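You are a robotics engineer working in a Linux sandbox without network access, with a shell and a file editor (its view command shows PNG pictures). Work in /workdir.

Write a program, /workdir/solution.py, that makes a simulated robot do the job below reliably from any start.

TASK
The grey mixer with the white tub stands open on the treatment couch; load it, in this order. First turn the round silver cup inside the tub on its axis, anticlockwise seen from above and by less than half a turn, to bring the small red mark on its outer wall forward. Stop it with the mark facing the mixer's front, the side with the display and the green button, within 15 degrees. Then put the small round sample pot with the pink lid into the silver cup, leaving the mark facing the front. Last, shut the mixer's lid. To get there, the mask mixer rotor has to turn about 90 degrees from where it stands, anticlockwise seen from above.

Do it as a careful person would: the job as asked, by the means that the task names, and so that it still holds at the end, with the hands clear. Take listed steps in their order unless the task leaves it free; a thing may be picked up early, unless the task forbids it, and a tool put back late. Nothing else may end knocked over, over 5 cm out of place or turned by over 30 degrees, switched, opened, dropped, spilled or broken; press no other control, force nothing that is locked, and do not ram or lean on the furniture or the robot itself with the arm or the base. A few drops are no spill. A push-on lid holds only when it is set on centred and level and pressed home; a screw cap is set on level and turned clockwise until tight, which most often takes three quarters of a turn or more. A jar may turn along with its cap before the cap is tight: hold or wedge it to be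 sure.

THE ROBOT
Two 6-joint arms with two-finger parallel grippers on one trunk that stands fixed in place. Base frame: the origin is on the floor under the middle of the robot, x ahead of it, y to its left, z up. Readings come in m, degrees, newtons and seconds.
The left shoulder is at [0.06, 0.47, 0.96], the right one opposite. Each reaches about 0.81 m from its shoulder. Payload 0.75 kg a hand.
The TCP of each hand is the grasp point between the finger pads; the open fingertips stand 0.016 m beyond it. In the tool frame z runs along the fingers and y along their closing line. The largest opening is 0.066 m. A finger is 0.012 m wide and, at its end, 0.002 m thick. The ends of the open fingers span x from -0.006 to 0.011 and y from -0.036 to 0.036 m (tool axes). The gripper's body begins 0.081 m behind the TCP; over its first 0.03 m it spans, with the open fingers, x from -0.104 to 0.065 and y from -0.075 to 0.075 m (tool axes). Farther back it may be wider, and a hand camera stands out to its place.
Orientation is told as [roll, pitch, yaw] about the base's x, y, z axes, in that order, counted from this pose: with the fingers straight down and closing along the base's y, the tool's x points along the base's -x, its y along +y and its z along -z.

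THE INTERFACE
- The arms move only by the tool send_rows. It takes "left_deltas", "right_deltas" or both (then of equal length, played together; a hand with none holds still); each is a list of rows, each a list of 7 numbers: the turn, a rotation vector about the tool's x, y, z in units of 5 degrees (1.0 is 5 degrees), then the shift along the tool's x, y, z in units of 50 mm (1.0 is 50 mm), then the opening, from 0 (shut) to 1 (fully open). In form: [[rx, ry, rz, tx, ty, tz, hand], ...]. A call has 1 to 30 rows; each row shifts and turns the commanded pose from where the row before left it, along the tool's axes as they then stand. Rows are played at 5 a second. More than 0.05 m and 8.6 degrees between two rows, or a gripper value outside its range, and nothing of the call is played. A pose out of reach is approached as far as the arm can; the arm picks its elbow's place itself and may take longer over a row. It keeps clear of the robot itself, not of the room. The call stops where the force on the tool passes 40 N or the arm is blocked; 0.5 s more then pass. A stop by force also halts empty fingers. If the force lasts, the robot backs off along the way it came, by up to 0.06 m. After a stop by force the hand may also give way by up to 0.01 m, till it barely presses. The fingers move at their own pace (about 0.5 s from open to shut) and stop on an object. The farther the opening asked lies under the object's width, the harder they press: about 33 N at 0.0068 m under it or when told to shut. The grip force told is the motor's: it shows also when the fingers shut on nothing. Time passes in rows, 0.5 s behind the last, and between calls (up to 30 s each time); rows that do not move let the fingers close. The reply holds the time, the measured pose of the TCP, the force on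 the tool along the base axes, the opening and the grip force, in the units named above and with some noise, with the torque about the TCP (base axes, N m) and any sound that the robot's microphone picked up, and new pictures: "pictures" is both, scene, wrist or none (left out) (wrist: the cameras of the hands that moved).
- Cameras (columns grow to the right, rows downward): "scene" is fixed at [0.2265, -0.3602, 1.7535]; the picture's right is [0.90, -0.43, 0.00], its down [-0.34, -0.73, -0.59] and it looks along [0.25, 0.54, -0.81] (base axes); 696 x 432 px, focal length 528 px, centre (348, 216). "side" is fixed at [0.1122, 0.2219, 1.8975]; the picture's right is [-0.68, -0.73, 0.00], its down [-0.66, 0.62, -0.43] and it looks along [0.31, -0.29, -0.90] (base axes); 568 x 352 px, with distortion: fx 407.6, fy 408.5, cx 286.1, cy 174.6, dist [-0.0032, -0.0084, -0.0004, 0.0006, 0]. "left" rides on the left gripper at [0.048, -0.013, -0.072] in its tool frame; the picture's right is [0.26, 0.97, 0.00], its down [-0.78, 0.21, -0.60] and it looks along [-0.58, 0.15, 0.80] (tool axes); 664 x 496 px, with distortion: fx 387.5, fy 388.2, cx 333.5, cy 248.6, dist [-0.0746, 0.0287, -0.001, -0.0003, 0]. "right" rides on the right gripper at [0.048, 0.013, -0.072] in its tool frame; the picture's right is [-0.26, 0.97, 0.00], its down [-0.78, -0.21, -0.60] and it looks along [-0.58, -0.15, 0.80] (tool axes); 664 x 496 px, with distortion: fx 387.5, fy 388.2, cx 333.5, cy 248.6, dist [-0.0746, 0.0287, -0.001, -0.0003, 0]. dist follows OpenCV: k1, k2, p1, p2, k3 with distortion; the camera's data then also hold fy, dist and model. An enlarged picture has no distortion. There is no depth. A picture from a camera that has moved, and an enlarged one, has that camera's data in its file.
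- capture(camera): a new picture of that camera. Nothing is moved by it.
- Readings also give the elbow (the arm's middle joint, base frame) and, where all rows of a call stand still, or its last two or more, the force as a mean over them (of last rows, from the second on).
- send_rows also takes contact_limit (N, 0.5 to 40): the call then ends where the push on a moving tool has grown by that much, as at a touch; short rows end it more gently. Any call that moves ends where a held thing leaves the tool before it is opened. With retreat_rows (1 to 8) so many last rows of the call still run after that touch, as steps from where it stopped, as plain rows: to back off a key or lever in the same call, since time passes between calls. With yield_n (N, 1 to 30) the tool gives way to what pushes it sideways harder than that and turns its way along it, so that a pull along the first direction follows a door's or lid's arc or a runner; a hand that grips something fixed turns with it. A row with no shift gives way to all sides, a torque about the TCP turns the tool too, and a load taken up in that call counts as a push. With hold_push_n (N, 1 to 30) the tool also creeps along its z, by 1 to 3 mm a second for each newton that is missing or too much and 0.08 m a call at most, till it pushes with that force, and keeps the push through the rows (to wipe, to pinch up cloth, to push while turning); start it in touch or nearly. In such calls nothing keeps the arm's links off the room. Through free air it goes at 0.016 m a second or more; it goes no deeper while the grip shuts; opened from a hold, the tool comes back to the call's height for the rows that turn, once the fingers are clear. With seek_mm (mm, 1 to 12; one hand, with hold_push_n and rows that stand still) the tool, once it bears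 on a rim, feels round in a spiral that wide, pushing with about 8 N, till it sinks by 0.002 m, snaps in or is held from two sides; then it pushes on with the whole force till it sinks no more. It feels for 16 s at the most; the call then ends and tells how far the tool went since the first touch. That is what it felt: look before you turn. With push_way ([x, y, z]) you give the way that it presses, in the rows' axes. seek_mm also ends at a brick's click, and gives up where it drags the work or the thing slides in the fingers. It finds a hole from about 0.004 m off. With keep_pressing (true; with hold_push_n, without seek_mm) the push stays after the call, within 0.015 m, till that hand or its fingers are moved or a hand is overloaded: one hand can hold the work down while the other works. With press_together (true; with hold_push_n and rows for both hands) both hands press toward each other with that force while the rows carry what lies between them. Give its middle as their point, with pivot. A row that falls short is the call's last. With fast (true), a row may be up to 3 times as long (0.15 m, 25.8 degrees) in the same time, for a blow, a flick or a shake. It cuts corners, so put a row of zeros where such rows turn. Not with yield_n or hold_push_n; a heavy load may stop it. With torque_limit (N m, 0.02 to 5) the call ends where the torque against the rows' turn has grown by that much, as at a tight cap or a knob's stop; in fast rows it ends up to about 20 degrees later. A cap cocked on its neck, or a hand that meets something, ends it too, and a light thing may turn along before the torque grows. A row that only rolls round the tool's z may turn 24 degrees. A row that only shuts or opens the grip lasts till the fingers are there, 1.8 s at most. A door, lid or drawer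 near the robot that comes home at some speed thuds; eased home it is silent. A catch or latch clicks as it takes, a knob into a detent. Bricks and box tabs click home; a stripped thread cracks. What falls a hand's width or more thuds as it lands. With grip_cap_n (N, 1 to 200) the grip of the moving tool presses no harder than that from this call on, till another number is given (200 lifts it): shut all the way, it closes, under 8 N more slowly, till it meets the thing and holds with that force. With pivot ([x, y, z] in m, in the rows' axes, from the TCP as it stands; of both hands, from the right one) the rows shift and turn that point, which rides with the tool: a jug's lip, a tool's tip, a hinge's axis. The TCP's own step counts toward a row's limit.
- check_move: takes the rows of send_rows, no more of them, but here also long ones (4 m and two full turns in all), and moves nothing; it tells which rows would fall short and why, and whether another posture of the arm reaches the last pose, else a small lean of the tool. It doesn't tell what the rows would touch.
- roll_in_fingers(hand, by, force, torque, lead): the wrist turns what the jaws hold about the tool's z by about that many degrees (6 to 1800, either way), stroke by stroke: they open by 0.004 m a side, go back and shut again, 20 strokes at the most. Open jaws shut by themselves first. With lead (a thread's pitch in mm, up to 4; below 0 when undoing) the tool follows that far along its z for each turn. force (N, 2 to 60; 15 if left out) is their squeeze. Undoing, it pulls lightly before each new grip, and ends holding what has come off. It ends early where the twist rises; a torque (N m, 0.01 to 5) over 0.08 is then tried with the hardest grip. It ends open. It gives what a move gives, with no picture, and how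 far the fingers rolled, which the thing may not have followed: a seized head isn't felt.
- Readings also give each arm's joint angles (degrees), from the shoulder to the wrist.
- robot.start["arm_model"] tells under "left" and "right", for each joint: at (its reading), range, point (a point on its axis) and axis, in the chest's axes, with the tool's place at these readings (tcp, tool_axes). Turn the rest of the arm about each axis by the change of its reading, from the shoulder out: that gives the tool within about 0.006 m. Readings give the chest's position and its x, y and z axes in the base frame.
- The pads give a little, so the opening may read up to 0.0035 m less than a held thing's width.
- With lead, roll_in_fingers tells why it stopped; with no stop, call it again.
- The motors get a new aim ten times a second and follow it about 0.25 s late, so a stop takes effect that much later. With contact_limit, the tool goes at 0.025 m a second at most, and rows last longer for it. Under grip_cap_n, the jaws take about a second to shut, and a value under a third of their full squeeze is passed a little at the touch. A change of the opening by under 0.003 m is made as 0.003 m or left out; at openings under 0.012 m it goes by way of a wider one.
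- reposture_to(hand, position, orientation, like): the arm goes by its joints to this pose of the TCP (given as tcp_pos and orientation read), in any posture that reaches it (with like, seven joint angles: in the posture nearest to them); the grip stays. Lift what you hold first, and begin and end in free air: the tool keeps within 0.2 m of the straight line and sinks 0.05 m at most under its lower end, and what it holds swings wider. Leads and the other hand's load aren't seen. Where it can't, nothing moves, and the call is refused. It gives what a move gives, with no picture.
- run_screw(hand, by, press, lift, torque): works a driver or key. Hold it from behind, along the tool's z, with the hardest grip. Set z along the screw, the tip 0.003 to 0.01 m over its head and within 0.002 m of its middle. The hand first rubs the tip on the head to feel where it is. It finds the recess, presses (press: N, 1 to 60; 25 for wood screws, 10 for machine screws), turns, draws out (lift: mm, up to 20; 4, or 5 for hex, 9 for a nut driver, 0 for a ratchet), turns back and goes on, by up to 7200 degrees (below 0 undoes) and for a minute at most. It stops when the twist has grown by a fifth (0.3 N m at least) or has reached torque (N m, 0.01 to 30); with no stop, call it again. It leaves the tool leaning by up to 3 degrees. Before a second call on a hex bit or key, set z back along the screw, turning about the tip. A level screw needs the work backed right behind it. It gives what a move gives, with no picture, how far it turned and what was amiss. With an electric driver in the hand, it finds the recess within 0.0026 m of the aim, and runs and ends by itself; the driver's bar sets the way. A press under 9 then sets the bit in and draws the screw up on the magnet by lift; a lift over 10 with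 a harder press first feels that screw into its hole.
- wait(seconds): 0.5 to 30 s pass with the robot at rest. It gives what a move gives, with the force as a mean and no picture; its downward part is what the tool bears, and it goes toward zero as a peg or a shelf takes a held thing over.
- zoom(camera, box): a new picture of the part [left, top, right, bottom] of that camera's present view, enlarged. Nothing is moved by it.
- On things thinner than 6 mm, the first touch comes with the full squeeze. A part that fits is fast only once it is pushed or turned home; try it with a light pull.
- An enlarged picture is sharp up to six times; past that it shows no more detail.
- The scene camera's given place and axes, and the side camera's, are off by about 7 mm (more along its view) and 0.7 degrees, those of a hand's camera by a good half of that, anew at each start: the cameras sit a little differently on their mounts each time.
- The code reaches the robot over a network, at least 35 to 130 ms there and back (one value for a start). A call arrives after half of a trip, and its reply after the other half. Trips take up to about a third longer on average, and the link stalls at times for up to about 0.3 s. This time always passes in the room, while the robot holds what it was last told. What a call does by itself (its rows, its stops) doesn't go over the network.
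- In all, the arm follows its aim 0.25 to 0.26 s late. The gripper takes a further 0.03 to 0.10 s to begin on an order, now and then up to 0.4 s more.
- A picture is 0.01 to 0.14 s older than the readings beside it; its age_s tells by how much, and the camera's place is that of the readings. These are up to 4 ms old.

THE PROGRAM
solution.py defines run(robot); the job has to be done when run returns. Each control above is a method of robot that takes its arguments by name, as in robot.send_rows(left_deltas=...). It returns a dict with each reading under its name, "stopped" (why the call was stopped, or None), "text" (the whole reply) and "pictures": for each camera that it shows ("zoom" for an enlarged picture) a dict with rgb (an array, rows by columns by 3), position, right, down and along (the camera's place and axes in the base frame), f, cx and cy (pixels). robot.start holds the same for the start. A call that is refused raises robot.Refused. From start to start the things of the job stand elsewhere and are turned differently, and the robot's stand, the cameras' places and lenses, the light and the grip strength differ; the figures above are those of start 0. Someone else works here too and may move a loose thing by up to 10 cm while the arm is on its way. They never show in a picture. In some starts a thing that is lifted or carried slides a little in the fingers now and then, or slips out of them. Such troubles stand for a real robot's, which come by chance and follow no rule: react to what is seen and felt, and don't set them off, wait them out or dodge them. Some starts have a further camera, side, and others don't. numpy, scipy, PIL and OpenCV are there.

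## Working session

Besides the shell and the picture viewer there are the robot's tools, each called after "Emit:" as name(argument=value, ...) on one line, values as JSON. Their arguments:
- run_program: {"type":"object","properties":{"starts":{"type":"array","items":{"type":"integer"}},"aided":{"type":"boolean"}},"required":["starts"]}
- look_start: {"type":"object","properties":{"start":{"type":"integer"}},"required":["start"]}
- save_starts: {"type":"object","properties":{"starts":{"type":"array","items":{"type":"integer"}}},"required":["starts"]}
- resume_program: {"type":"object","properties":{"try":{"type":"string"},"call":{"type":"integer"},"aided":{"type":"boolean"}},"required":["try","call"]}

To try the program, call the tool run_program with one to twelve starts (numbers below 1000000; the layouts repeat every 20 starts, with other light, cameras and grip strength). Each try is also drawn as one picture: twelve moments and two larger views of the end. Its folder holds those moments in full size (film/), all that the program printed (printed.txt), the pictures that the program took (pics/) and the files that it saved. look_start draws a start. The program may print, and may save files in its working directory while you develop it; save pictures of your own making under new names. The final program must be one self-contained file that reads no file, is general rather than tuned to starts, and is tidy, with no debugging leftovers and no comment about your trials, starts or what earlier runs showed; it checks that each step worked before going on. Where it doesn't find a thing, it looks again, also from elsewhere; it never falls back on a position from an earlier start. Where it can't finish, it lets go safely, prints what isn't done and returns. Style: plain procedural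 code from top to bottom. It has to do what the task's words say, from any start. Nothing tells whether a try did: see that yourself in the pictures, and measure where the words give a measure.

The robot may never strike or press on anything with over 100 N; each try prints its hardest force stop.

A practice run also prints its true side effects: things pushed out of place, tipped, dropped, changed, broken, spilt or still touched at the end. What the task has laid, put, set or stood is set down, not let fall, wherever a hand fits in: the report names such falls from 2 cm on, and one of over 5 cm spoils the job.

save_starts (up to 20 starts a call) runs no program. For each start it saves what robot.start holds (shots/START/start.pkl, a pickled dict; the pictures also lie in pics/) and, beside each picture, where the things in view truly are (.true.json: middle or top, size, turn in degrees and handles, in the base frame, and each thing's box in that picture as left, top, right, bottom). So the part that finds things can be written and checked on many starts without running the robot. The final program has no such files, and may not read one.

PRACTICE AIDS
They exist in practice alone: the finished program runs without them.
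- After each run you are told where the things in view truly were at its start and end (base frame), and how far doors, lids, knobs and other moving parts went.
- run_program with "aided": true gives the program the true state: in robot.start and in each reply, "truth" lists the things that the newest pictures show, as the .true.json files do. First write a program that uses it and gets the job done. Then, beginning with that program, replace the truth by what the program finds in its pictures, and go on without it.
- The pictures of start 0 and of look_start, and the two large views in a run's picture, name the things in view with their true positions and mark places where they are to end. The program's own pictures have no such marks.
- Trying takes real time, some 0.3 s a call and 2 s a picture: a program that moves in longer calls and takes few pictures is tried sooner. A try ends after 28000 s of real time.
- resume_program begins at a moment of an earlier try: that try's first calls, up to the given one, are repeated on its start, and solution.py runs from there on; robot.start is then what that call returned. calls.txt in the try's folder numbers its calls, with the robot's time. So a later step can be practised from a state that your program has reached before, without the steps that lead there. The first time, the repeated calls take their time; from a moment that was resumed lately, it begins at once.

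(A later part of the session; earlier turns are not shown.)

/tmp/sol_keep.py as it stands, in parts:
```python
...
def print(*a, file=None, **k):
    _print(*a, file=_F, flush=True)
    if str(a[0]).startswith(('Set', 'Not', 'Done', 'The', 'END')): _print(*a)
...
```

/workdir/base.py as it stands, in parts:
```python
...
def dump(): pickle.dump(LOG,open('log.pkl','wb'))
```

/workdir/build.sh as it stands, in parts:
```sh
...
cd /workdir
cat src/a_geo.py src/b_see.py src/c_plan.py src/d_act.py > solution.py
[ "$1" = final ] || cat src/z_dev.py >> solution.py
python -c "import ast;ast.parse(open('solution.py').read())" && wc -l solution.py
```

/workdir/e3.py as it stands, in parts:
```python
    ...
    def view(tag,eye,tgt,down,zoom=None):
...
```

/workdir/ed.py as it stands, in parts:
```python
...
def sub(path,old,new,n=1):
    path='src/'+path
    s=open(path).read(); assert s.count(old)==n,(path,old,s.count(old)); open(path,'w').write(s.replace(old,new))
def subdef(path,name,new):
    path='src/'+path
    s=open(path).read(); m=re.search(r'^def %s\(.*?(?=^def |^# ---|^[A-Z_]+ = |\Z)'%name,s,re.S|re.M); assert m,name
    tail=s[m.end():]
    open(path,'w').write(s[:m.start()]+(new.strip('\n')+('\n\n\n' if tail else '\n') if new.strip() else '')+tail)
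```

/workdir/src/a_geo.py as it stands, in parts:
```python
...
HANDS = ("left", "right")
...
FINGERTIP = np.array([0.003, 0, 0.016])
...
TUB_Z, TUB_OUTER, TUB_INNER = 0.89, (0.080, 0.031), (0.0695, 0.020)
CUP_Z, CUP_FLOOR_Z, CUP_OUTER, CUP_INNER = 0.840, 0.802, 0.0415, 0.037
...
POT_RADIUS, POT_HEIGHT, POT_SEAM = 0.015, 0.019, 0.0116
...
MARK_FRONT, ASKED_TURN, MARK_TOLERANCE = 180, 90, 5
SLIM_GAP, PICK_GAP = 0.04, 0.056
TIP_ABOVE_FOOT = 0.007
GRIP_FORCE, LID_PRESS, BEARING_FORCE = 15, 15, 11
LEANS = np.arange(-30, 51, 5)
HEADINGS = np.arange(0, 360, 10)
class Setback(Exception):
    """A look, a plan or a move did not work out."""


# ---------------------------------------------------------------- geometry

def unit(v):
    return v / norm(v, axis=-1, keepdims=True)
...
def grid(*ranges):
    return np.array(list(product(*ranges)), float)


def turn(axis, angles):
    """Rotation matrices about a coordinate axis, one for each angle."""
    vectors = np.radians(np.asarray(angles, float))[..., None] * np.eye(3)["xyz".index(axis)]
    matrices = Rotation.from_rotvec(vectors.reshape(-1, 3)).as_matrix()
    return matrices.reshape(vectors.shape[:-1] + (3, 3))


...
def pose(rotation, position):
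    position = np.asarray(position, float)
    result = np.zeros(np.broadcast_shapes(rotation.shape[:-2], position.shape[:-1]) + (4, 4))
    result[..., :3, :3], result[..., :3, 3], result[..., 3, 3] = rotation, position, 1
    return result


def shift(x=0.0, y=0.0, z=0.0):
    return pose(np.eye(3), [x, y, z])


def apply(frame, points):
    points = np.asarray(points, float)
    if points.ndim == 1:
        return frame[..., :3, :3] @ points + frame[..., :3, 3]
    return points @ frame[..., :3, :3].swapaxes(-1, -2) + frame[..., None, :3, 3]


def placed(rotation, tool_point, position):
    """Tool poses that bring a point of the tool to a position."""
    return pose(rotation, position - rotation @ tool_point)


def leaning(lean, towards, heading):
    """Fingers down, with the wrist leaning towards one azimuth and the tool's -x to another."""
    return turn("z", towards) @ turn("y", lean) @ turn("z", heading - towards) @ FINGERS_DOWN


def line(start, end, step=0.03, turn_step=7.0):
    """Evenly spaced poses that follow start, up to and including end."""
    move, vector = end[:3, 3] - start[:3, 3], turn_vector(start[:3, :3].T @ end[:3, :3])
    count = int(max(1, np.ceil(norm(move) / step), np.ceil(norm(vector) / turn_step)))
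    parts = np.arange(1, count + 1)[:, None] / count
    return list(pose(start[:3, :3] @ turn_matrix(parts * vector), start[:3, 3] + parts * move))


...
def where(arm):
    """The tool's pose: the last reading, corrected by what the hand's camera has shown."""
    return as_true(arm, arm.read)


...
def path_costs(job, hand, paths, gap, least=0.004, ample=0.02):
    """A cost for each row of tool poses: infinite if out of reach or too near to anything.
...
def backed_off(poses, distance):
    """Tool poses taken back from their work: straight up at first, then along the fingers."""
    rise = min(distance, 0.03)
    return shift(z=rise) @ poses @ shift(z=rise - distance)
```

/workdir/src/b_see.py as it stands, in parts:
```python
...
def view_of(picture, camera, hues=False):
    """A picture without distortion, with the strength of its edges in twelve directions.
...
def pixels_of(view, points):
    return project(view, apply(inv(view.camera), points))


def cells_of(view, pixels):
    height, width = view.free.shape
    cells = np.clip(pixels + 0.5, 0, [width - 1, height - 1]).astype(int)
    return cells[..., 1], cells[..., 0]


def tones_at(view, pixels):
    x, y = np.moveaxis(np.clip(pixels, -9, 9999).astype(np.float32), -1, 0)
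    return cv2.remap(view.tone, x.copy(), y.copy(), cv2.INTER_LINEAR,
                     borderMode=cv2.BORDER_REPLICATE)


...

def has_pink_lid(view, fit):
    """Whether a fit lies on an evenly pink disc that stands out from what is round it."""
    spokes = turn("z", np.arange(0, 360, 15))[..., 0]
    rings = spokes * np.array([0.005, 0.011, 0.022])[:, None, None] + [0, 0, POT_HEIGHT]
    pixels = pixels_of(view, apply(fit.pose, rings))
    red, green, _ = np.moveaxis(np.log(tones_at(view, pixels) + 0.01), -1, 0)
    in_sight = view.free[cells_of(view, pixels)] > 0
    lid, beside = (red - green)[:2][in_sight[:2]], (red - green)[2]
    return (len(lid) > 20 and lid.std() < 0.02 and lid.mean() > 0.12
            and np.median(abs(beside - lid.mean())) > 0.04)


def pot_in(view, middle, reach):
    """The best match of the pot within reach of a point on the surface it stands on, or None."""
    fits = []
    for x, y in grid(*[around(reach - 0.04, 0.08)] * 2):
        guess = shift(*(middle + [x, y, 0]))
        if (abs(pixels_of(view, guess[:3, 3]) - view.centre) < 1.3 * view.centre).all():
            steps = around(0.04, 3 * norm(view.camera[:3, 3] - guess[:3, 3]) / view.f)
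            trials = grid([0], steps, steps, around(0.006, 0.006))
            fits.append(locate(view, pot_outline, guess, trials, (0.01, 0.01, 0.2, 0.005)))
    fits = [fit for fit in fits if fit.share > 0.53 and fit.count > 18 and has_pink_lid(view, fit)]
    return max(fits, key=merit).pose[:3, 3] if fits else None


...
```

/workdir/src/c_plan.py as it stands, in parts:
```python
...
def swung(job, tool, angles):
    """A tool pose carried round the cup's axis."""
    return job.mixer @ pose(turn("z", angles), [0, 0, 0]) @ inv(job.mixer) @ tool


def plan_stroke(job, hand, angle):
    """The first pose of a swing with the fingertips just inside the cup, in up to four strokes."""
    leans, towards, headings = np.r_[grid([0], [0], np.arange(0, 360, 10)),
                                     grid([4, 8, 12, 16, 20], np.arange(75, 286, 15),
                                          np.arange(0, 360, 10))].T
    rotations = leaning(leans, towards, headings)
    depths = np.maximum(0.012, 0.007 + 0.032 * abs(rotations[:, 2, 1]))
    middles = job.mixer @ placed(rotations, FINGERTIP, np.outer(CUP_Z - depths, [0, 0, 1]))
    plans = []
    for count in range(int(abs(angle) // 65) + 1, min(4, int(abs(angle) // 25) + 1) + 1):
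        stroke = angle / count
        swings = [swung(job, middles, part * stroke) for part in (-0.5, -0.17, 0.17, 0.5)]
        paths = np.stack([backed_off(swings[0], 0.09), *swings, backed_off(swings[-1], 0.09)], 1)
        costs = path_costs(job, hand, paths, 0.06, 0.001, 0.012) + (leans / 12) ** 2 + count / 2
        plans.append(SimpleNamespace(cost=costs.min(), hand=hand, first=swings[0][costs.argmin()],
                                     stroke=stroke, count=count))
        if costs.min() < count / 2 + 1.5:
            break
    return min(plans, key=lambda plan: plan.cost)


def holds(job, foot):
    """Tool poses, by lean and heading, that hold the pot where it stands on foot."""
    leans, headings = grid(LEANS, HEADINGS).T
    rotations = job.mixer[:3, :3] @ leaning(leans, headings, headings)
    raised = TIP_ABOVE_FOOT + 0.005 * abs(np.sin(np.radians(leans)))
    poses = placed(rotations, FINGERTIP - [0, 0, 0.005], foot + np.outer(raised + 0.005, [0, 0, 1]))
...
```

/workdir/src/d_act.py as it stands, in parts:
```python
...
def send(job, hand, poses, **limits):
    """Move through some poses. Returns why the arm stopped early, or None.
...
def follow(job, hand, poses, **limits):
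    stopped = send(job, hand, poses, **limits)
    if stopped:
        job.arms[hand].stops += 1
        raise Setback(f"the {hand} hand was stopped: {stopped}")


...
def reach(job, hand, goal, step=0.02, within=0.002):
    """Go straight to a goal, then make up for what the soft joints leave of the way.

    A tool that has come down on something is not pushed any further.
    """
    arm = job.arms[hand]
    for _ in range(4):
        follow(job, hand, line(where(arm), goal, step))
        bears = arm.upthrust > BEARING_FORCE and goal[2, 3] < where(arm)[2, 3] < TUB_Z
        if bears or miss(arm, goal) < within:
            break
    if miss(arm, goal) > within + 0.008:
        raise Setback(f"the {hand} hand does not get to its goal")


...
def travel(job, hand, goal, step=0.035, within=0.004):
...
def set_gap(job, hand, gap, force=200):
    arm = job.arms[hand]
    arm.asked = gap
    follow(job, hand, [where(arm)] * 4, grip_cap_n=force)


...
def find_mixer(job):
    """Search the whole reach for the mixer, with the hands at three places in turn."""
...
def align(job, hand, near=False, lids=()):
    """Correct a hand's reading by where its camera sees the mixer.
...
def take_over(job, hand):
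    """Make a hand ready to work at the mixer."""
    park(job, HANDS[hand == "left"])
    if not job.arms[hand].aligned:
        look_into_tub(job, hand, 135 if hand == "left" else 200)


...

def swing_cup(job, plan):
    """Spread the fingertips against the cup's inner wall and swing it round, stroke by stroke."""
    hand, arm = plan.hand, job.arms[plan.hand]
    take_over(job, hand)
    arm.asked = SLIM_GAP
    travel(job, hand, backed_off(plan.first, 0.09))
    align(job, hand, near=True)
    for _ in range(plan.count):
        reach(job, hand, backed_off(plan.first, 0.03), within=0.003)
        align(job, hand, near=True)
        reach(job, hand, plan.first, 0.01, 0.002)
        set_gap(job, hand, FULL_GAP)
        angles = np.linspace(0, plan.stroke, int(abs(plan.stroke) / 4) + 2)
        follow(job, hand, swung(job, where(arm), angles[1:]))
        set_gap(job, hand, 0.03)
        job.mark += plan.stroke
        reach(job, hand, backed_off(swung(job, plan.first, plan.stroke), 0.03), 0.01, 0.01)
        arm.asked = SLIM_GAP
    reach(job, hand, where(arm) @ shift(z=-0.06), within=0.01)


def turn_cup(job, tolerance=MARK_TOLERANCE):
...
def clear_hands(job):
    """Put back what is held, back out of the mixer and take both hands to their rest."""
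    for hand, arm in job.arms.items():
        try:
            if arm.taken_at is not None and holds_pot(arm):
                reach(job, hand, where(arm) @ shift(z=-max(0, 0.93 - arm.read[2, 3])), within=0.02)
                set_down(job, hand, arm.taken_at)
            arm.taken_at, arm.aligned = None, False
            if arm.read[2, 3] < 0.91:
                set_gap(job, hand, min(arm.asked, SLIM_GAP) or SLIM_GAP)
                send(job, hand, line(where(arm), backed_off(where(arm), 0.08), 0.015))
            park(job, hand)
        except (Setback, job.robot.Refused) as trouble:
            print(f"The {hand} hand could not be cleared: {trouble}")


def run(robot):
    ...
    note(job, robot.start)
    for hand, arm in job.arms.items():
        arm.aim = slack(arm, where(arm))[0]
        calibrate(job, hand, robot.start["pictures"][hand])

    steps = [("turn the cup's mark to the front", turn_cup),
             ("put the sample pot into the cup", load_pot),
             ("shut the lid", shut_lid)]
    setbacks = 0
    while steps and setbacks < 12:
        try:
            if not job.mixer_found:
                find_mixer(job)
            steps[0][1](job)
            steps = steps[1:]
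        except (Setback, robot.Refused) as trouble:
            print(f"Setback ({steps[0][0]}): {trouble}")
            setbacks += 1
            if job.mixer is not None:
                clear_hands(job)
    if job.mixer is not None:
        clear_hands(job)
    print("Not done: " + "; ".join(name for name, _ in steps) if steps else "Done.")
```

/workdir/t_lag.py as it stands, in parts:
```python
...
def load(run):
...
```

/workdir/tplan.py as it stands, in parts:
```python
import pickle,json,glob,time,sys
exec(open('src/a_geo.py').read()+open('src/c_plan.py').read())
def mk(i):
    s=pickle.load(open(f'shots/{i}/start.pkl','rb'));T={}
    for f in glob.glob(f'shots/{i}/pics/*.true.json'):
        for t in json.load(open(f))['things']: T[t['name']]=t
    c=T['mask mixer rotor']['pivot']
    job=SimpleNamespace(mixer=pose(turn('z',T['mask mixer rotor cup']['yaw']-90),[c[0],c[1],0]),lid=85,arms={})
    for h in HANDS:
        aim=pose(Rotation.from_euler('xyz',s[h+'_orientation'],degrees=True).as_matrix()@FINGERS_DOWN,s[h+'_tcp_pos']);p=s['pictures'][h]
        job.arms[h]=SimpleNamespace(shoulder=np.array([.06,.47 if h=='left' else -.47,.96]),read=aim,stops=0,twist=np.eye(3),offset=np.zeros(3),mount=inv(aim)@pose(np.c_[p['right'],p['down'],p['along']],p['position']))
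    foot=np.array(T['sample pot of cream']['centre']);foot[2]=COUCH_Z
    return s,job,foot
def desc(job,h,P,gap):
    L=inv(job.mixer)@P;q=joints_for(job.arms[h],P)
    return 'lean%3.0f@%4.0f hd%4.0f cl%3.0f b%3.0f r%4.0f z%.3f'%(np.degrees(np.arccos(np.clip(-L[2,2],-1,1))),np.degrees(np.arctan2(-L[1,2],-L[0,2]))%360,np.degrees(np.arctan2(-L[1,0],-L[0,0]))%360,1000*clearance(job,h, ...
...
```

View /workdir/v/m.png

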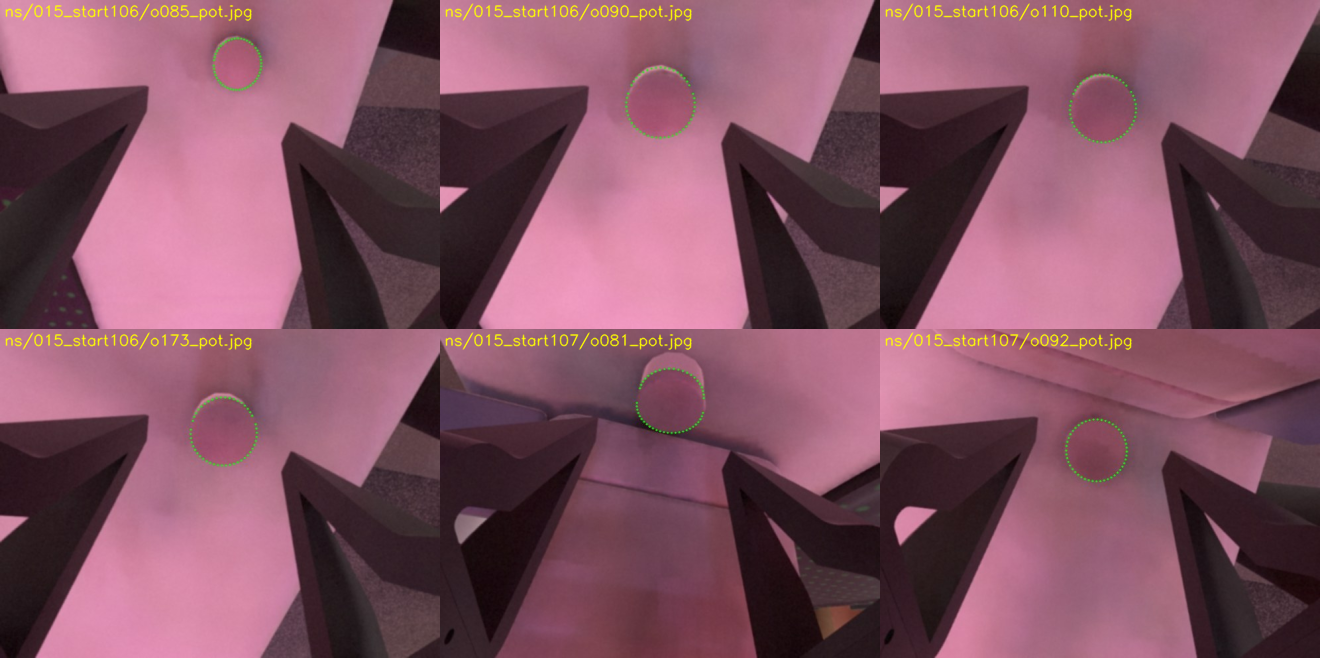

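```bash
cd /workdir && cat > t_pot7.py <<'EOF'
import pickle,sys,glob,re
exec(open('src/a_geo.py').read()+open('src/b_see.py').read())
def vals(view,fit):
    spokes = turn("z", np.arange(0, 360, 15))[..., 0]
    rings = spokes * np.array([0.005, 0.011, 0.022])[:, None, None] + [0, 0, POT_HEIGHT]
    pixels = pixels_of(view, apply(fit.pose, rings))
    red, green, _ = np.moveaxis(np.log(tones_at(view, pixels) + 0.01), -1, 0)
    in_sight = view.free[cells_of(view, pixels)] > 0
    lid, beside = (red - green)[:2][in_sight[:2]], (red - green)[2]
    if len(lid)<=20: return (9,0,0)
    return lid.std(), lid.mean(), np.median(abs(beside - lid.mean()))
_l=locate;F=[]
def locate(*a,**k):
    r=_l(*a,**k);F.append(r);return r
out=[]
for d in sys.argv[2:]:
    try: L=pickle.load(open(d+'/log.pkl','rb'))
    except Exception: continue
    for e in L:
        if e['tag']!='pot' or 'rgb' not in e or not isinstance(e['rgb'],dict): continue
        v=view_of(e['rgb'],e['camera'],True);v.free=e['free'];F.clear()
        r=pot_in(v,e['middle'],e['reach'])
        for f in F:
            if f.share>0.4 and f.count>12: out.append((d[5:],e['n'],e['reach'],f.count,f.share,*vals(v,f),f.pose[:3,3],e['middle'],e['truth'].get('sample pot of cream',{}).get('centre'),r))
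pickle.dump(out,open(sys.argv[1],'wb'))
EOF
export OMP_NUM_THREADS=1; (python t_pot7.py /tmp/p7a.pkl runs/01[01]_* runs/014_* & python t_pot7.py /tmp/p7b.pkl runs/015_* runs/009_*; wait); python - <<'EOF'
import pickle,numpy as np
R=pickle.load(open('/tmp/p7a.pkl','rb'))+pickle.load(open('/tmp/p7b.pkl','rb'))
near=[r for r in R if r[2]<.1]
print(len(R),len(near))
pink=lambda r:r[5]<.02 and r[6]>.12 and r[7]>.04
print('near, not accepted:')
for r in near:
    if not(pink(r) and r[4]>.53): print(r[0],r[1],'n%.0f s%.2f std%.3f mean%.3f con%.3f'%r[3:8],'d%.0f'%(1000*np.linalg.norm((r[8]-r[9])[:2])))
A=np.array([r[5:8] for r in near if pink(r) and r[4]>.53]);print('near ok pct',np.percentile(A,[0,5,50,95,100],axis=0).round(3))
far=[r for r in R if r[2]>.1]
tr=lambda r:r[11] is not None and np.linalg.norm((r[8]-r[11])[:2])<.012
A=np.array([r[3:8] for r in far if tr(r) and r[4]>.65]);print('far true pct',len(A),np.percentile(A,[0,5,50,95,100],axis=0).round(3))
print('far false, share>.5, sorted by std')
for r in sorted([r for r in far if not tr(r) and r[4]>.5 and r[3]>18],key=lambda r:r[5])[:25]: print(r[0],r[1],'n%.0f s%.2f std%.3f mean%.3f con%.3f'%r[3:8])
EOF
```

```text
720 181
near, not accepted:
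015_start106 90 n30 s0.62 std0.023 mean0.425 con0.132 d2
015_start106 100 n29 s0.61 std0.026 mean0.404 con0.106 d3
015_start106 110 n36 s0.75 std0.022 mean0.397 con0.101 d2
015_start106 120 n29 s0.61 std0.026 mean0.408 con0.109 d2
015_start106 129 n37 s0.78 std0.025 mean0.394 con0.097 d2
015_start106 138 n37 s0.77 std0.023 mean0.408 con0.112 d1
015_start106 153 n28 s0.58 std0.024 mean0.417 con0.119 d2
015_start106 163 n36 s0.76 std0.023 mean0.413 con0.116 d1
015_start106 173 n40 s0.82 std0.024 mean0.413 con0.114 d2
015_start106 183 n29 s0.60 std0.025 mean0.407 con0.113 d2
015_start106 193 n29 s0.61 std0.024 mean0.409 con0.115 d2
015_start106 202 n28 s0.58 std0.027 mean0.413 con0.117 d2
015_start106 211 n29 s0.61 std0.024 mean0.422 con0.119 d2
015_start106 222 n35 s0.73 std0.023 mean0.410 con0.114 d1
015_start106 238 n28 s0.58 std0.021 mean0.415 con0.118 d2
015_start106 247 n35 s0.74 std0.025 mean0.398 con0.099 d1
015_start107 81 n36 s0.76 std0.024 mean0.395 con0.075 d1
near ok pct [[0.003 0.303 0.069]
 [0.004 0.37  0.082]
 [0.006 0.414 0.108]
 [0.014 0.458 0.134]
 [0.019 0.484 0.147]]
far true pct 118 [[2.5278e+01 6.6900e-01 3.0000e-03 3.1000e-01 7.9000e-02]
 [3.2525e+01 7.7200e-01 3.0000e-03 3.7000e-01 8.8000e-02]
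 [4.2262e+01 8.8300e-01 5.0000e-03 4.0300e-01 9.6000e-02]
 [4.5831e+01 9.5500e-01 7.0000e-03 4.3800e-01 1.0800e-01]
 [4.6442e+01 9.6800e-01 1.0000e-02 4.7000e-01 1.1700e-01]]
far false, share>.5, sorted by std
010_start5 92 n19 s0.54 std0.013 mean0.260 con0.017
015_start102 36 n24 s0.51 std0.013 mean0.213 con0.015
010_start5 86 n20 s0.55 std0.018 mean0.278 con0.026
014_start15 71 n26 s0.55 std0.018 mean0.264 con0.010
014_start8 37 n20 s0.51 std0.018 mean0.278 con0.013
011_start12 84 n24 s0.51 std0.020 mean0.407 con0.117
015_start108 42 n20 s0.51 std0.021 mean0.322 con0.014
010_start7 81 n21 s0.65 std0.022 mean0.280 con0.019
014_start15 38 n26 s0.55 std0.023 mean0.277 con0.023
010_start7 123 n20 s0.62 std0.023 mean0.271 con0.015
014_start16 36 n27 s0.55 std0.025 mean0.339 con0.029
010_start4 44 n25 s0.52 std0.025 mean0.337 con0.025
009_start10 74 n26 s0.54 std0.027 mean0.524 con0.036
014_start8 37 n24 s0.50 std0.028 mean0.344 con0.018
015_start106 42 n31 s0.64 std0.028 mean0.335 con0.024
009_start10 32 n30 s0.62 std0.029 mean0.269 con0.060
009_start5 82 n24 s0.50 std0.029 mean0.294 con0.098
014_start8 43 n26 s0.54 std0.031 mean0.577 con0.063
010_start7 69 n27 s0.57 std0.032 mean0.338 con0.071
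010_start11 67 n18 s0.53 std0.032 mean0.565 con0.068
015_start105 81 n24 s0.51 std0.033 mean0.558 con0.066
010_start11 67 n32 s0.66 std0.033 mean0.264 con0.083
010_start11 67 n32 s0.66 std0.033 mean0.264 con0.082
010_start4 53 n27 s0.56 std0.035 mean0.330 con0.064
015_start107 59 n29 s0.61 std0.035 mean0.362 con0.058
```

```bash
cd /workdir && cat > solution.py <<'EOF'
import numpy as np
def run(robot):
    def go(tag, rows, **k):
        r = robot.send_rows(left_deltas=rows, **k)
        print(tag, r['left_tcp_pos'], r['left_orientation'], 'F', r['left_force'], r['left_finger_gap'], r['left_grasp_force'], (r['stopped'] or '')[:60])
        return r
    g = 0.03 / 0.066
    go('up', [[0, 0, 0, 0, 0, -0.1, g]] * 3)
    for k in range(4):
        r = go('wiggle', [[0, s, 0, 0, 0, 0, g] for s in (0.6, 0.6, -0.6, -0.6, -0.6, -0.6, 0.6, 0.6)])
    for k in range(3):
        r = go('roll', [[0, 0, s, 0, 0, 0, g] for s in (1, 1, -1, -1, -1, -1, 1, 1)])
    go('up', [[0, 0, 0, 0, 0, -0.1, g]] * 3)
EOF
```

```text
(no output)
```

Emit:
resume_program(try="015_start101", call=31, aided=true)

```text
start 101: the program ran to its end; ended at 73 s after 9 calls; force stops 0; side effects: mask mixer rotor is still touched; picture: runs/017_start101/film.png
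truly, at the start (base frame, m): mask mixer rotor middle [0.453, 0.028, 0.813], turned to 180.0 degrees (shut 0.0, open 360.0); sample pot of cream middle [0.375, 0.126, 0.749], turned 17.0 degrees; mask mixer rotor cup top [0.453, 0.028, 0.802], turned 135.0 degrees; mask mixer lid middle [0.508, 0.083, 0.98], turned to 85.0 degrees (shut 0.0, open 100.0)
truly, at the end (base frame, m): mask mixer rotor middle [0.44, 0.023, 0.814], turned to 214.9 degrees (shut 0.0, open 360.0); sample pot of cream middle [0.375, 0.126, 0.749], turned 17.0 degrees; mask mixer rotor cup top [0.44, 0.023, 0.804], turned 179.0 degrees; mask mixer lid middle [0.497, 0.098, 0.981], turned to 95.7 degrees (shut 0.0, open 100.0); mask mixer middle [0.424, 0.001, 0.816], turned -36.0 degrees; mask mixer cord middle [0.515, 0.074, 0.755]; mask mixer plug middle [0.555, 0.102, 0.765], turned -49.0 degrees; mask mixer start button middle [0.405, -0.107, 0.786], slid to -0.0 (shut 0.0, open 0.003); pair of eye shields middle [0.57, -0.089, 0.748], turned -45.0 degrees; red light mat middle [0.559, 0.377, 0.74], its own corners [[-0.115, 0.748, 0.632], [0.949, -0.321, 0.822], [1.223, -0.051, 0.827], [0.167, 1.03, 0.631]], 87% lying open
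truly, parts that move: mask mixer rotor turns from 0 (shut) to 360 (open) degrees: 180 at the start, 180 to 224.8 on the way, 214.9 at the end; mask mixer lid turns from 0 (shut) to 100 (open) degrees: 85 at the start, 85 to 95.7 on the way, 95.7 at the end; mask mixer start button slides from 0 (shut) to 3 (open) mm: -0 at the start, -0 to -0 on the way, -0 at the end
up [0.4635, 0.0346, 0.8512] [11.4, -12.3, -45.7] F [17.7, -9.8, -5.2] 0.0319 4.7 
wiggle [0.4563, 0.0349, 0.8514] [10.9, -12.2, -45.3] F [-12.7, 26.3, -12.5] 0.0308 1.8 
wiggle [0.4538, 0.034, 0.8518] [10.9, -11.7, -46.1] F [-15.7, 28.4, -10.8] 0.0311 2.3 
wiggle [0.4519, 0.033, 0.8521] [10.7, -11.4, -46.1] F [-16.1, 28.5, -9.6] 0.0311 2.0 
wiggle [0.4509, 0.033, 0.8521] [10.8, -11.4, -46.5] F [-18.6, 29.6, -8.8] 0.0308 1.7 
roll [0.4503, 0.0314, 0.8522] [10.4, -11.3, -45.3] F [-1.5, 5.0, -3.4] 0.0311 2.5 
roll [0.45, 0.0309, 0.8522] [10.3, -11.2, -45.2] F [-12.2, 19.2, -7.0] 0.0308 1.5 
roll [0.4498, 0.0304, 0.8519] [10.5, -11.2, -46.0] F [2.7, 0.1, 0.0] 0.0311 2.2 
up [0.4494, 0.0307, 0.8521] [10.4, -11.2, -45.4] F [12.2, -10.2, -12.7] 0.0308 0.8
```

```bash
cd /workdir && cat > solution.py <<'EOF'
import numpy as np, cv2
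def run(robot):
    def go(tag, rows, **k):
        r = robot.send_rows(left_deltas=rows, **k)
        print(tag, r['left_tcp_pos'], r['left_orientation'], 'F', r['left_force'], r['left_finger_gap'], r['left_grasp_force'], (r['stopped'] or '')[:60])
        return r
    g = 0.03 / 0.066
    go('open', [[0, 0, 0, 0, 0, 0, 0.9]] * 4)
    go('back', [[0, 0, 0.8, 0, 0, 0, 0.9]] * 4)
    go('close', [[0, 0, 0, 0, 0, 0, g]] * 4)
    go('inward', [[0, 0, 0, 0, -0.06, 0, g]] * 3)
    cv2.imwrite('a.png', robot.capture(camera='left')['pictures']['left']['rgb'][..., ::-1])
    go('tilt', [[0.6, 0, 0, 0, 0, 0, g]] * 3)
    go('tilt', [[-0.6, 0, 0, 0, 0, 0, g]] * 6)
    go('tilt', [[0.6, 0, 0, 0, 0, 0, g]] * 3)
    go('up', [[0, 0, 0, 0, 0, -0.1, g]] * 5)
    cv2.imwrite('b.png', robot.capture(camera='left')['pictures']['left']['rgb'][..., ::-1])
EOF
```

```text
(no output)
```

Emit:
resume_program(try="015_start101", call=31, aided=true)

```text
start 101: the program ran to its end; ended at 67 s after 10 calls; force stops 0; side effects: mask mixer rotor is still touched; mask mixer does not stay where it was left; picture: runs/018_start101/film.png
truly, at the start (base frame, m): mask mixer rotor middle [0.453, 0.028, 0.813], turned to 180.0 degrees (shut 0.0, open 360.0); sample pot of cream middle [0.375, 0.126, 0.749], turned 17.0 degrees; mask mixer rotor cup top [0.453, 0.028, 0.802], turned 135.0 degrees; mask mixer lid middle [0.508, 0.083, 0.98], turned to 85.0 degrees (shut 0.0, open 100.0)
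truly, at the end (base frame, m): mask mixer rotor middle [0.44, 0.026, 0.815], turned to 202.8 degrees (shut 0.0, open 360.0); sample pot of cream middle [0.375, 0.126, 0.749], turned 17.0 degrees; mask mixer rotor cup top [0.439, 0.026, 0.805], turned 165.0 degrees; mask mixer lid middle [0.505, 0.102, 0.98], turned to 100.0 degrees (shut 0.0, open 100.0); mask mixer middle [0.423, 0.004, 0.817], turned -37.0 degrees; mask mixer cord middle [0.516, 0.076, 0.755]; mask mixer plug middle [0.554, 0.105, 0.765], turned -45.0 degrees; mask mixer start button middle [0.4, -0.103, 0.786], slid to -0.0 (shut 0.0, open 0.003); pair of eye shields middle [0.57, -0.089, 0.748], turned -45.0 degrees; red light mat middle [0.559, 0.377, 0.74], its own corners [[-0.115, 0.748, 0.632], [0.949, -0.321, 0.822], [1.223, -0.051, 0.827], [0.167, 1.03, 0.631]], 87% lying open
truly, parts that move: mask mixer rotor turns from 0 (shut) to 360 (open) degrees: 180 at the start, 180 to 224.3 on the way, 202.8 at the end; mask mixer lid turns from 0 (shut) to 100 (open) degrees: 85 at the start, 85 to 100 on the way, 100 at the end; mask mixer start button slides from 0 (shut) to 3 (open) mm: -0 at the start, -0 to -0 on the way, -0 at the end
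open [0.4541, 0.0249, 0.8488] [10.4, -12.7, -46.4] F [-7.0, 11.0, 1.5] 0.0602 0.5 
back [0.4563, 0.0222, 0.8492] [13.0, -10.8, -60.6] F [-4.2, 7.4, -1.4] 0.0597 0.1 
close [0.4667, 0.0298, 0.8515] [14.1, -10.5, -61.0] F [5.4, 3.8, 1.4] 0.0308 3.0 
inward [0.4659, 0.0302, 0.8514] [14.3, -10.5, -60.7] F [15.4, -4.8, 4.5] 0.0311 4.6 
tilt [0.4679, 0.0327, 0.8539] [7.9, -10.4, -62.0] F [-9.9, 20.4, -3.9] 0.034 13.9 
tilt [0.46, 0.0291, 0.8508] [21.6, -10.3, -59.5] F [10.7, -1.5, 8.8] 0.0311 4.3 
tilt [0.4635, 0.031, 0.851] [15.2, -10.0, -61.3] F [-3.5, 17.4, 2.7] 0.0313 5.1 
up [0.4545, 0.0295, 0.8518] [13.6, -9.3, -60.0] F [22.6, -16.7, -9.9] 0.0305 2.3
```

```bash
cd /workdir && cat > solution.py <<'EOF'
import numpy as np, cv2
from scipy.spatial.transform import Rotation as R
def run(robot):
    S = {'r': robot.start}
    def go(tag, rows, **k):
        r = S['r'] = robot.send_rows(left_deltas=rows, **k)
        print(tag, r['time'], r['left_tcp_pos'], 'F', r['left_force'], r['left_finger_gap'], r['left_grasp_force'], (r['stopped'] or '')[:60])
        return r
    def up():
        return (R.from_euler('xyz', S['r']['left_orientation'], degrees=True).as_matrix() @ np.diag([-1., 1, -1])).T @ [0, 0, 1]
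    def rotor():
        print('   rotor', [t['now'] for t in robot.capture(camera='left')['truth'] if t['name'] == 'mask mixer rotor'])
    sgn = 1
    for dz in (-0.007, 0, 0.007, 0, 0.003):
        if dz: go('dz %g' % dz, [[0, 0, 0, *(up() * dz / 2 / 0.05), 0.036 / 0.066]] * 2)
        go('spread', [[0, 0, 0, 0, 0, 0, 0.060 / 0.066]] * 4, grip_cap_n=200)
        go('swing', [[*(up() * sgn * 0.75), 0, 0, 0, 0.060 / 0.066]] * 6, pivot=[0.003, 0, 0.016])
        go('close', [[0, 0, 0, 0, 0, 0, 0.036 / 0.066]] * 4)
        rotor(); sgn = -sgn
    go('out', [[0, 0, 0, *(up() * 0.01 / 0.05), 0.036 / 0.066]] * 4)
EOF
```

```text
(no output)
```

Emit:
resume_program(try="015_start101", call=28, aided=true)

```text
start 101: the program ran to its end; ended at 80 s after 24 calls; force stops 0; side effects: none; picture: runs/019_start101/film.png
truly, at the start (base frame, m): mask mixer rotor middle [0.453, 0.028, 0.813], turned to 180.0 degrees (shut 0.0, open 360.0); sample pot of cream middle [0.375, 0.126, 0.749], turned 17.0 degrees; mask mixer rotor cup top [0.453, 0.028, 0.802], turned 135.0 degrees; mask mixer lid middle [0.508, 0.083, 0.98], turned to 85.0 degrees (shut 0.0, open 100.0)
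truly, at the end (base frame, m): mask mixer rotor middle [0.453, 0.028, 0.813], turned to 182.3 degrees (shut 0.0, open 360.0); sample pot of cream middle [0.375, 0.126, 0.749], turned 17.0 degrees; mask mixer rotor cup top [0.453, 0.028, 0.802], turned 137.0 degrees; mask mixer lid middle [0.508, 0.083, 0.98], turned to 85.0 degrees (shut 0.0, open 100.0); mask mixer middle [0.433, 0.009, 0.815], turned -45.0 degrees; mask mixer cord middle [0.536, 0.065, 0.754]; mask mixer start button middle [0.397, -0.095, 0.785], slid to -0.0 (shut 0.0, open 0.003); mask mixer plug middle [0.574, 0.09, 0.765], turned -50.0 degrees; pair of eye shields middle [0.57, -0.089, 0.748], turned -45.0 degrees; red light mat middle [0.559, 0.377, 0.74], its own corners [[-0.115, 0.748, 0.632], [0.949, -0.321, 0.822], [1.223, -0.051, 0.827], [0.167, 1.03, 0.631]], 87% lying open
truly, parts that move: mask mixer rotor turns from 0 (shut) to 360 (open) degrees: 180 at the start, 177.4 to 205 on the way, 182.3 at the end; mask mixer lid turns from 0 (shut) to 100 (open) degrees: 85 at the start, 85 to 85 on the way, 85 at the end; mask mixer start button slides from 0 (shut) to 3 (open) mm: -0 at the start, -0 to -0 on the way, -0 at the end
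dz -0.007 50.5 [0.4504, 0.0195, 0.8459] F [15.1, -18.4, -2.5] 0.0359 0.0 
spread 52.1 [0.4536, 0.0214, 0.8472] F [9.3, -8.3, -4.0] 0.0594 0.0 
swing 53.9 [0.453, 0.0167, 0.8661] F [-13.6, 19.4, -1.1] 0.0597 0.1 
close 55.6 [0.4535, 0.016, 0.8662] F [-0.6, 2.0, 2.4] 0.0359 0.1 
   rotor [205.0]
spread 57.4 [0.4536, 0.0156, 0.8654] F [3.4, -4.3, 4.3] 0.0597 0.1 
swing 59.2 [0.4519, 0.0175, 0.8516] F [13.6, -17.0, -0.1] 0.0597 0.0 
close 60.8 [0.4515, 0.0175, 0.8516] F [8.7, -12.5, -1.9] 0.0356 0.0 
   rotor [192.4]
dz 0.007 62.0 [0.4499, 0.0192, 0.8511] F [0.0, -0.3, -6.7] 0.0356 0.1 
spread 63.6 [0.4508, 0.02, 0.8521] F [0.2, 0.0, -5.6] 0.0597 0.1 
swing 65.6 [0.4534, 0.0169, 0.8735] F [-13.9, 19.5, -1.1] 0.0597 0.0 
close 67.0 [0.4535, 0.0166, 0.8736] F [-11.1, 15.2, 1.1] 0.0356 0.0 
   rotor [192.2]
spread 68.8 [0.4535, 0.0161, 0.8731] F [-0.1, 3.1, 3.3] 0.0597 0.0 
swing 70.6 [0.4503, 0.0185, 0.852] F [15.4, -21.4, -1.9] 0.0597 0.0 
close 72.2 [0.4491, 0.0188, 0.8521] F [1.7, -4.7, -6.3] 0.0356 0.1 
   rotor [182.3]
dz 0.003 73.4 [0.4489, 0.0192, 0.8525] F [6.0, -6.8, -6.6] 0.0356 0.1 
spread 75.0 [0.4492, 0.0191, 0.8549] F [-2.5, 2.5, -6.5] 0.0597 0.0 
swing 76.9 [0.4534, 0.017, 0.8755] F [-14.3, 20.1, -0.4] 0.0597 0.1 
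close 78.5 [0.4535, 0.0167, 0.8756] F [-11.0, 15.1, 0.5] 0.0356 0.0 
   rotor [182.3]
out 80.1 [0.4521, 0.0188, 0.8978] F [-5.2, 6.6, -5.5] 0.0356 0.1
```

```bash
cd /workdir && python - <<'EOF'
import pickle,glob,numpy as np
Z=[]
for f in glob.glob('runs/01[045]_*/calls.pkl'):
    if 'start101' in f and '015' in f: continue
    for c in pickle.load(open(f,'rb')):
        if c[1]=='send_rows':
            h='left' if 'left_deltas' in c[2] else 'right'
            Z.append((c[3][h+'_force'][2],c[3][h+'_tcp_pos'][2],f[5:18],c[0]))
Z.sort();print(len(Z),Z[:6]);print([z for z in Z if z[1]<.93][:6])
EOF
cat > e7.py <<'EOF'
from ed import *
sub('a_geo.py', 'SLIM_GAP, PICK_GAP = 0.04, 0.056\n', 'NARROW_GAP, SLIM_GAP, PICK_GAP = 0.035, 0.04, 0.056\n')
sub('a_geo.py', 'GRIP_FORCE, LID_PRESS, BEARING_FORCE = 15, 15, 11\n', 'GRIP_FORCE, LID_PRESS, BEARING_FORCE, CAUGHT_FORCE = 15, 15, 11, 22\n')
sub('a_geo.py', '''    """A look, a plan or a move did not work out."""
''', '''    """A look, a plan or a move did not work out."""


class Caught(Exception):
    """A hand is held down by something that it would drag along."""
''')
sub('b_see.py', '''def has_pink_lid(view, fit):
    """Whether a fit lies on an evenly pink disc that stands out from what is round it."""
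''', '''def is_pot(view, fit):
    """Whether a fit lies well on an evenly pink disc that stands out from what is round it.

    From close by there is less to mistake it for, and the hand's shadow falls on it.
    """
    close = norm(view.camera[:3, 3] - fit.pose[:3, 3]) < 0.21
    least_share, unevenness = (0.45, 0.05) if close else (0.53, 0.02)
''')
sub('b_see.py', '''    return (len(lid) > 20 and lid.std() < 0.02 and lid.mean() > 0.12
            and np.median(abs(beside - lid.mean())) > 0.04)
''', '''    return (fit.share > least_share and fit.count > 18 and len(lid) > 20 and lid.std() < unevenness
            and lid.mean() > 0.12 and np.median(abs(beside - lid.mean())) > 0.04)
''')
sub('b_see.py', "if fit.share > 0.53 and fit.count > 18 and has_pink_lid(view, fit)]", "if is_pot(view, fit)]")
sub('z_dev.py', 'has_pink_lid', 'is_pot')
subdef('c_plan.py', 'plan_stroke', '''def plan_stroke(job, hand, angle):
    """The first pose of a swing with the fingertips inside the cup, in up to four strokes.

    The tips go well below the rim, where they could jam, but stay above a pot in the cup. The
    fingers taper, so the deeper they are, the less they are to spread.
    """
    leans, towards, headings = np.r_[grid([0], [0], np.arange(0, 360, 10)),
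                                     grid([4, 8, 12, 16, 20], np.arange(75, 286, 15),
                                          np.arange(0, 360, 10))].T
    rotations = leaning(leans, towards, headings)
    depth = 0.015 if job.pot_carried else 0.018
    depths = depth + np.maximum(0, 0.03 * abs(rotations[:, 2, 1]) - 0.004)
    middles = job.mixer @ placed(rotations, FINGERTIP, np.outer(CUP_Z - depths, [0, 0, 1]))
    plans = []
    for count in range(int(abs(angle) // 65) + 1, min(4, int(abs(angle) // 25) + 1) + 1):
        stroke = angle / count
        swings = [swung(job, middles, part * stroke) for part in (-0.5, -0.17, 0.17, 0.5)]
        paths = np.stack([backed_off(swings[0], 0.09), *swings, backed_off(swings[-1], 0.09)], 1)
        costs = path_costs(job, hand, paths, 0.055, 0.001, 0.012) + (leans / 12) ** 2 + count / 2
        best = costs.argmin()
        plans.append(SimpleNamespace(cost=costs[best], hand=hand, first=swings[0][best], count=count,
                                     stroke=stroke, spread=0.0745 - 0.8 * depths[best]))
        if costs[best] < count / 2 + 1.5:
            break
    return min(plans, key=lambda plan: plan.cost)
''')
subdef('d_act.py', 'swing_cup', '''def swing_cup(job, plan):
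    """Spread the fingers against the cup's inner wall and swing it round, stroke by stroke."""
    hand, arm = plan.hand, job.arms[plan.hand]
    take_over(job, hand)
    arm.asked = NARROW_GAP
    travel(job, hand, backed_off(plan.first, 0.09))
    align(job, hand, near=True)
    for _ in range(plan.count):
        reach(job, hand, backed_off(plan.first, 0.03), within=0.003)
        align(job, hand, near=True)
        reach(job, hand, plan.first, 0.01, 0.002)
        set_gap(job, hand, plan.spread)
        if arm.gap > plan.spread - 0.002:
            follow(job, hand, [shift(z=-0.005) @ where(arm)])
        angles = np.linspace(0, plan.stroke, int(abs(plan.stroke) / 4) + 2)
        follow(job, hand, swung(job, where(arm), angles[1:]))
        set_gap(job, hand, NARROW_GAP)
        job.mark += plan.stroke
        reach(job, hand, backed_off(swung(job, plan.first, plan.stroke), 0.03), 0.01, 0.007)
    reach(job, hand, where(arm) @ shift(z=-0.06), within=0.01)
''')
sub('d_act.py', '''    A tool that has come down on something is not pushed any further.
    """
    arm = job.arms[hand]
    for _ in range(4):
        follow(job, hand, line(where(arm), goal, step))
''', '''    A tool that has come down on something is not pushed any further, nor a caught one pulled.
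    """
    arm = job.arms[hand]
    for _ in range(4):
        follow(job, hand, line(where(arm), goal, step))
        if arm.upthrust < -CAUGHT_FORCE and where(arm)[2, 3] < min(goal[2, 3] - 0.01, TUB_Z):
            send(job, hand, line(where(arm), where(arm) @ inv(goal) @ where(arm), step))
            raise Caught(f"the {hand} hand is caught and does not come up")
''')
sub('d_act.py', '''    """Put back what is held, back out of the mixer and take both hands to their rest."""
    for hand, arm in job.arms.items():
''', '''    """Put back what is held, back out of the mixer and take both hands to their rest."""
    if job.mixer is None:
        return
    for hand, arm in job.arms.items():
''')
sub('d_act.py', "send(job, hand, line(where(arm), backed_off(where(arm), 0.08), 0.015))", "reach(job, hand, backed_off(where(arm), 0.03), 0.01, 0.015)\n                reach(job, hand, where(arm) @ shift(z=-0.05), within=0.02)")
sub('d_act.py', '''def run(robot):
''', '''def work_through(job, steps):
    """Do the steps in their order, striking each off the list; after a setback, begin it afresh."""
    setbacks = 0
    while steps and setbacks < 12:
        name, step = steps[0]
        try:
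            if not job.mixer_found:
                find_mixer(job)
            step(job)
            del steps[0]
        except (Setback, job.robot.Refused) as trouble:
            print(f"Setback ({name}): {trouble}")
            setbacks += 1
            clear_hands(job)
    clear_hands(job)


def run(robot):
''')
s=open('src/d_act.py').read()
i=s.rindex('    setbacks = 0\n'); j=s.index('    print("Not done')
open('src/d_act.py','w').write(s[:i]+'''    try:
        work_through(job, steps)
    except Caught as trouble:
        print(f"Stopped: {trouble}")
'''+s[j:])
EOF
python e7.py && ./build.sh && sed -i "s/lid=85,arms/lid=85,pot_carried=False,arms/" tplan.py && cat > t_st.py <<'EOF'
from tplan import *
for i in map(int,sys.argv[1:]):
    s,job,foot=mk(i)
    st={h:plan_stroke(job,h,90) for h in HANDS};h=min(st,key=lambda h:st[h].cost)
    print(i,'turn',h[0],'%.1f'%st[h].cost,st[h].count,'%.4f'%st[h].spread,desc(job,h,st[h].first,.055),[round(float(st[k].cost),1) for k in HANDS])
EOF
OMP_NUM_THREADS=1 python t_st.py 0 1 2 3 5 9 10 11 13 14 17 19; grep -h SWING runs/01[045]_*/full.txt | cut -c1-75 | sort | uniq | awk '{print}' | head -40
```

```text
1644 [(-14.6, 1.195, '015_start102/', 80), (-14.5, 1.1856, '015_start107/', 155), (-14.0, 1.1884, '015_start109/', 3), (-13.5, 1.2003, '014_start1019', 81), (-13.2, 0.844, '014_start18/c', 40), (-13.0, 1.1614, '015_start107/', 143)]
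[(-13.2, 0.844, '014_start18/c', 40), (-12.0, 0.8448, '014_start1019', 16), (-11.8, 0.8434, '014_start1001', 40), (-11.6, 0.8462, '014_start1001', 29), (-11.3, 0.8447, '014_start1001', 17), (-11.2, 0.8412, '014_start1005', 17)]
1304 solution.py
0 turn r 1.5 2 0.0601 lean  4@ 172 hd 147 cl  8 b 59 r-100 z0.838 [inf, 1.5]
1 turn l 6.8 4 0.0598 lean 12@  94 hd 228 cl  3 b 48 r  36 z0.838 [6.8, inf]
2 turn r 1.5 2 0.0601 lean  4@ 142 hd 168 cl  9 b 80 r-119 z0.838 [inf, 1.5]
3 turn r 1.5 2 0.0601 lean  4@ 172 hd 147 cl  8 b 71 r-104 z0.838 [inf, 1.5]
5 turn r 5.1 4 0.0601 lean 12@ 199 hd 158 cl  7 b 42 r-110 z0.837 [inf, 5.1]
9 turn l inf 2 0.0601 lean  0@ 180 hd 338 cl -5 b 11 r -70 z0.838 [inf, inf]
10 turn l 1.5 2 0.0601 lean  4@ 142 hd 168 cl  9 b111 r 108 z0.838 [1.5, inf]
11 turn r 1.5 2 0.0601 lean  4@ 172 hd 147 cl  8 b 59 r-100 z0.838 [inf, 1.5]
13 turn r 2.5 3 0.0601 lean  8@ 180 hd 155 cl  9 b 49 r-102 z0.837 [11.7, 2.5]
14 turn r 1.5 2 0.0601 lean  4@ 172 hd 147 cl  8 b 58 r-108 z0.838 [inf, 1.5]
17 turn r 2.5 3 0.0601 lean  8@ 180 hd 155 cl  9 b 49 r-102 z0.837 [11.7, 2.5]
19 turn r 1.5 2 0.0601 lean  4@ 142 hd 168 cl  9 b 80 r-119 z0.838 [inf, 1.5]
SWING left 6.9 4 22.4 lean 12@ 109 hd 248 cl  4 b 48 r  12 z0.844
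SWING left 7.1 4 22.5 lean 12@ 109 hd 248 cl  4 b 48 r  13 z0.844
SWING right 1.8 2 43.8 lean  4@ 173 hd 148 cl  9 b 83 r -93 z0.844
SWING right 1.8 2 44.2 lean  4@ 158 hd 148 cl  7 b 68 r -99 z0.844
SWING right 1.8 2 44.2 lean  4@ 158 hd 168 cl  9 b 58 r-122 z0.844
SWING right 1.8 2 44.5 lean  4@ 158 hd 148 cl  7 b 69 r -99 z0.844
SWING right 1.8 2 44.5 lean  4@ 158 hd 148 cl  7 b 70 r-104 z0.844
SWING right 1.8 2 44.5 lean  4@ 158 hd 168 cl  9 b 60 r-119 z0.844
SWING right 1.8 2 44.8 lean  4@ 158 hd 148 cl  7 b 58 r -98 z0.844
SWING right 1.8 2 44.8 lean  4@ 158 hd 148 cl  7 b 60 r -99 z0.844
SWING right 1.8 2 44.8 lean  4@ 158 hd 148 cl  7 b 81 r -92 z0.844
SWING right 1.8 2 44.8 lean  4@ 158 hd 168 cl  9 b 59 r-118 z0.844
SWING right 1.8 2 44.8 lean  4@ 158 hd 168 cl  9 b 82 r-120 z0.844
SWING right 1.8 2 45.0 lean  4@ 158 hd 147 cl  7 b 58 r -97 z0.844
SWING right 1.8 2 45.0 lean  4@ 158 hd 147 cl  7 b 70 r-103 z0.844
SWING right 1.8 2 45.0 lean  4@ 158 hd 168 cl  9 b 60 r-120 z0.844
SWING right 1.8 2 45.2 lean  4@ 157 hd 147 cl  7 b 81 r -96 z0.844
SWING right 1.8 2 45.2 lean  4@ 157 hd 167 cl  9 b 57 r-122 z0.844
SWING right 1.8 2 45.2 lean  4@ 157 hd 167 cl  9 b 81 r-120 z0.844
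SWING right 2.8 1 -6.5 lean 12@ 198 hd 173 cl  9 b 44 r-120 z0.843
SWING right 3.0 3 28.5 lean  8@ 181 hd 156 cl  9 b 48 r-106 z0.843
SWING right 3.0 3 29.5 lean  8@ 180 hd 155 cl  9 b 48 r-105 z0.843
SWING right 3.0 4 22.2 lean  8@ 184 hd 159 cl 10 b 48 r-108 z0.843
SWING right 3.2 4 22.5 lean  8@ 184 hd 159 cl 10 b 47 r-109 z0.843
SWING right 5.5 4 22.2 lean 12@ 184 hd 158 cl  8 b 39 r-107 z0.843
SWING right 5.7 4 22.1 lean 12@ 184 hd 158 cl  8 b 39 r-107 z0.843
SWING right 6.1 4 22.1 lean 12@ 184 hd 158 cl  8 b 37 r-106 z0.843
SWING right 8.5 4 21.9 lean 20@ 169 hd 349 cl  2 b 42 r  12 z0.844
```

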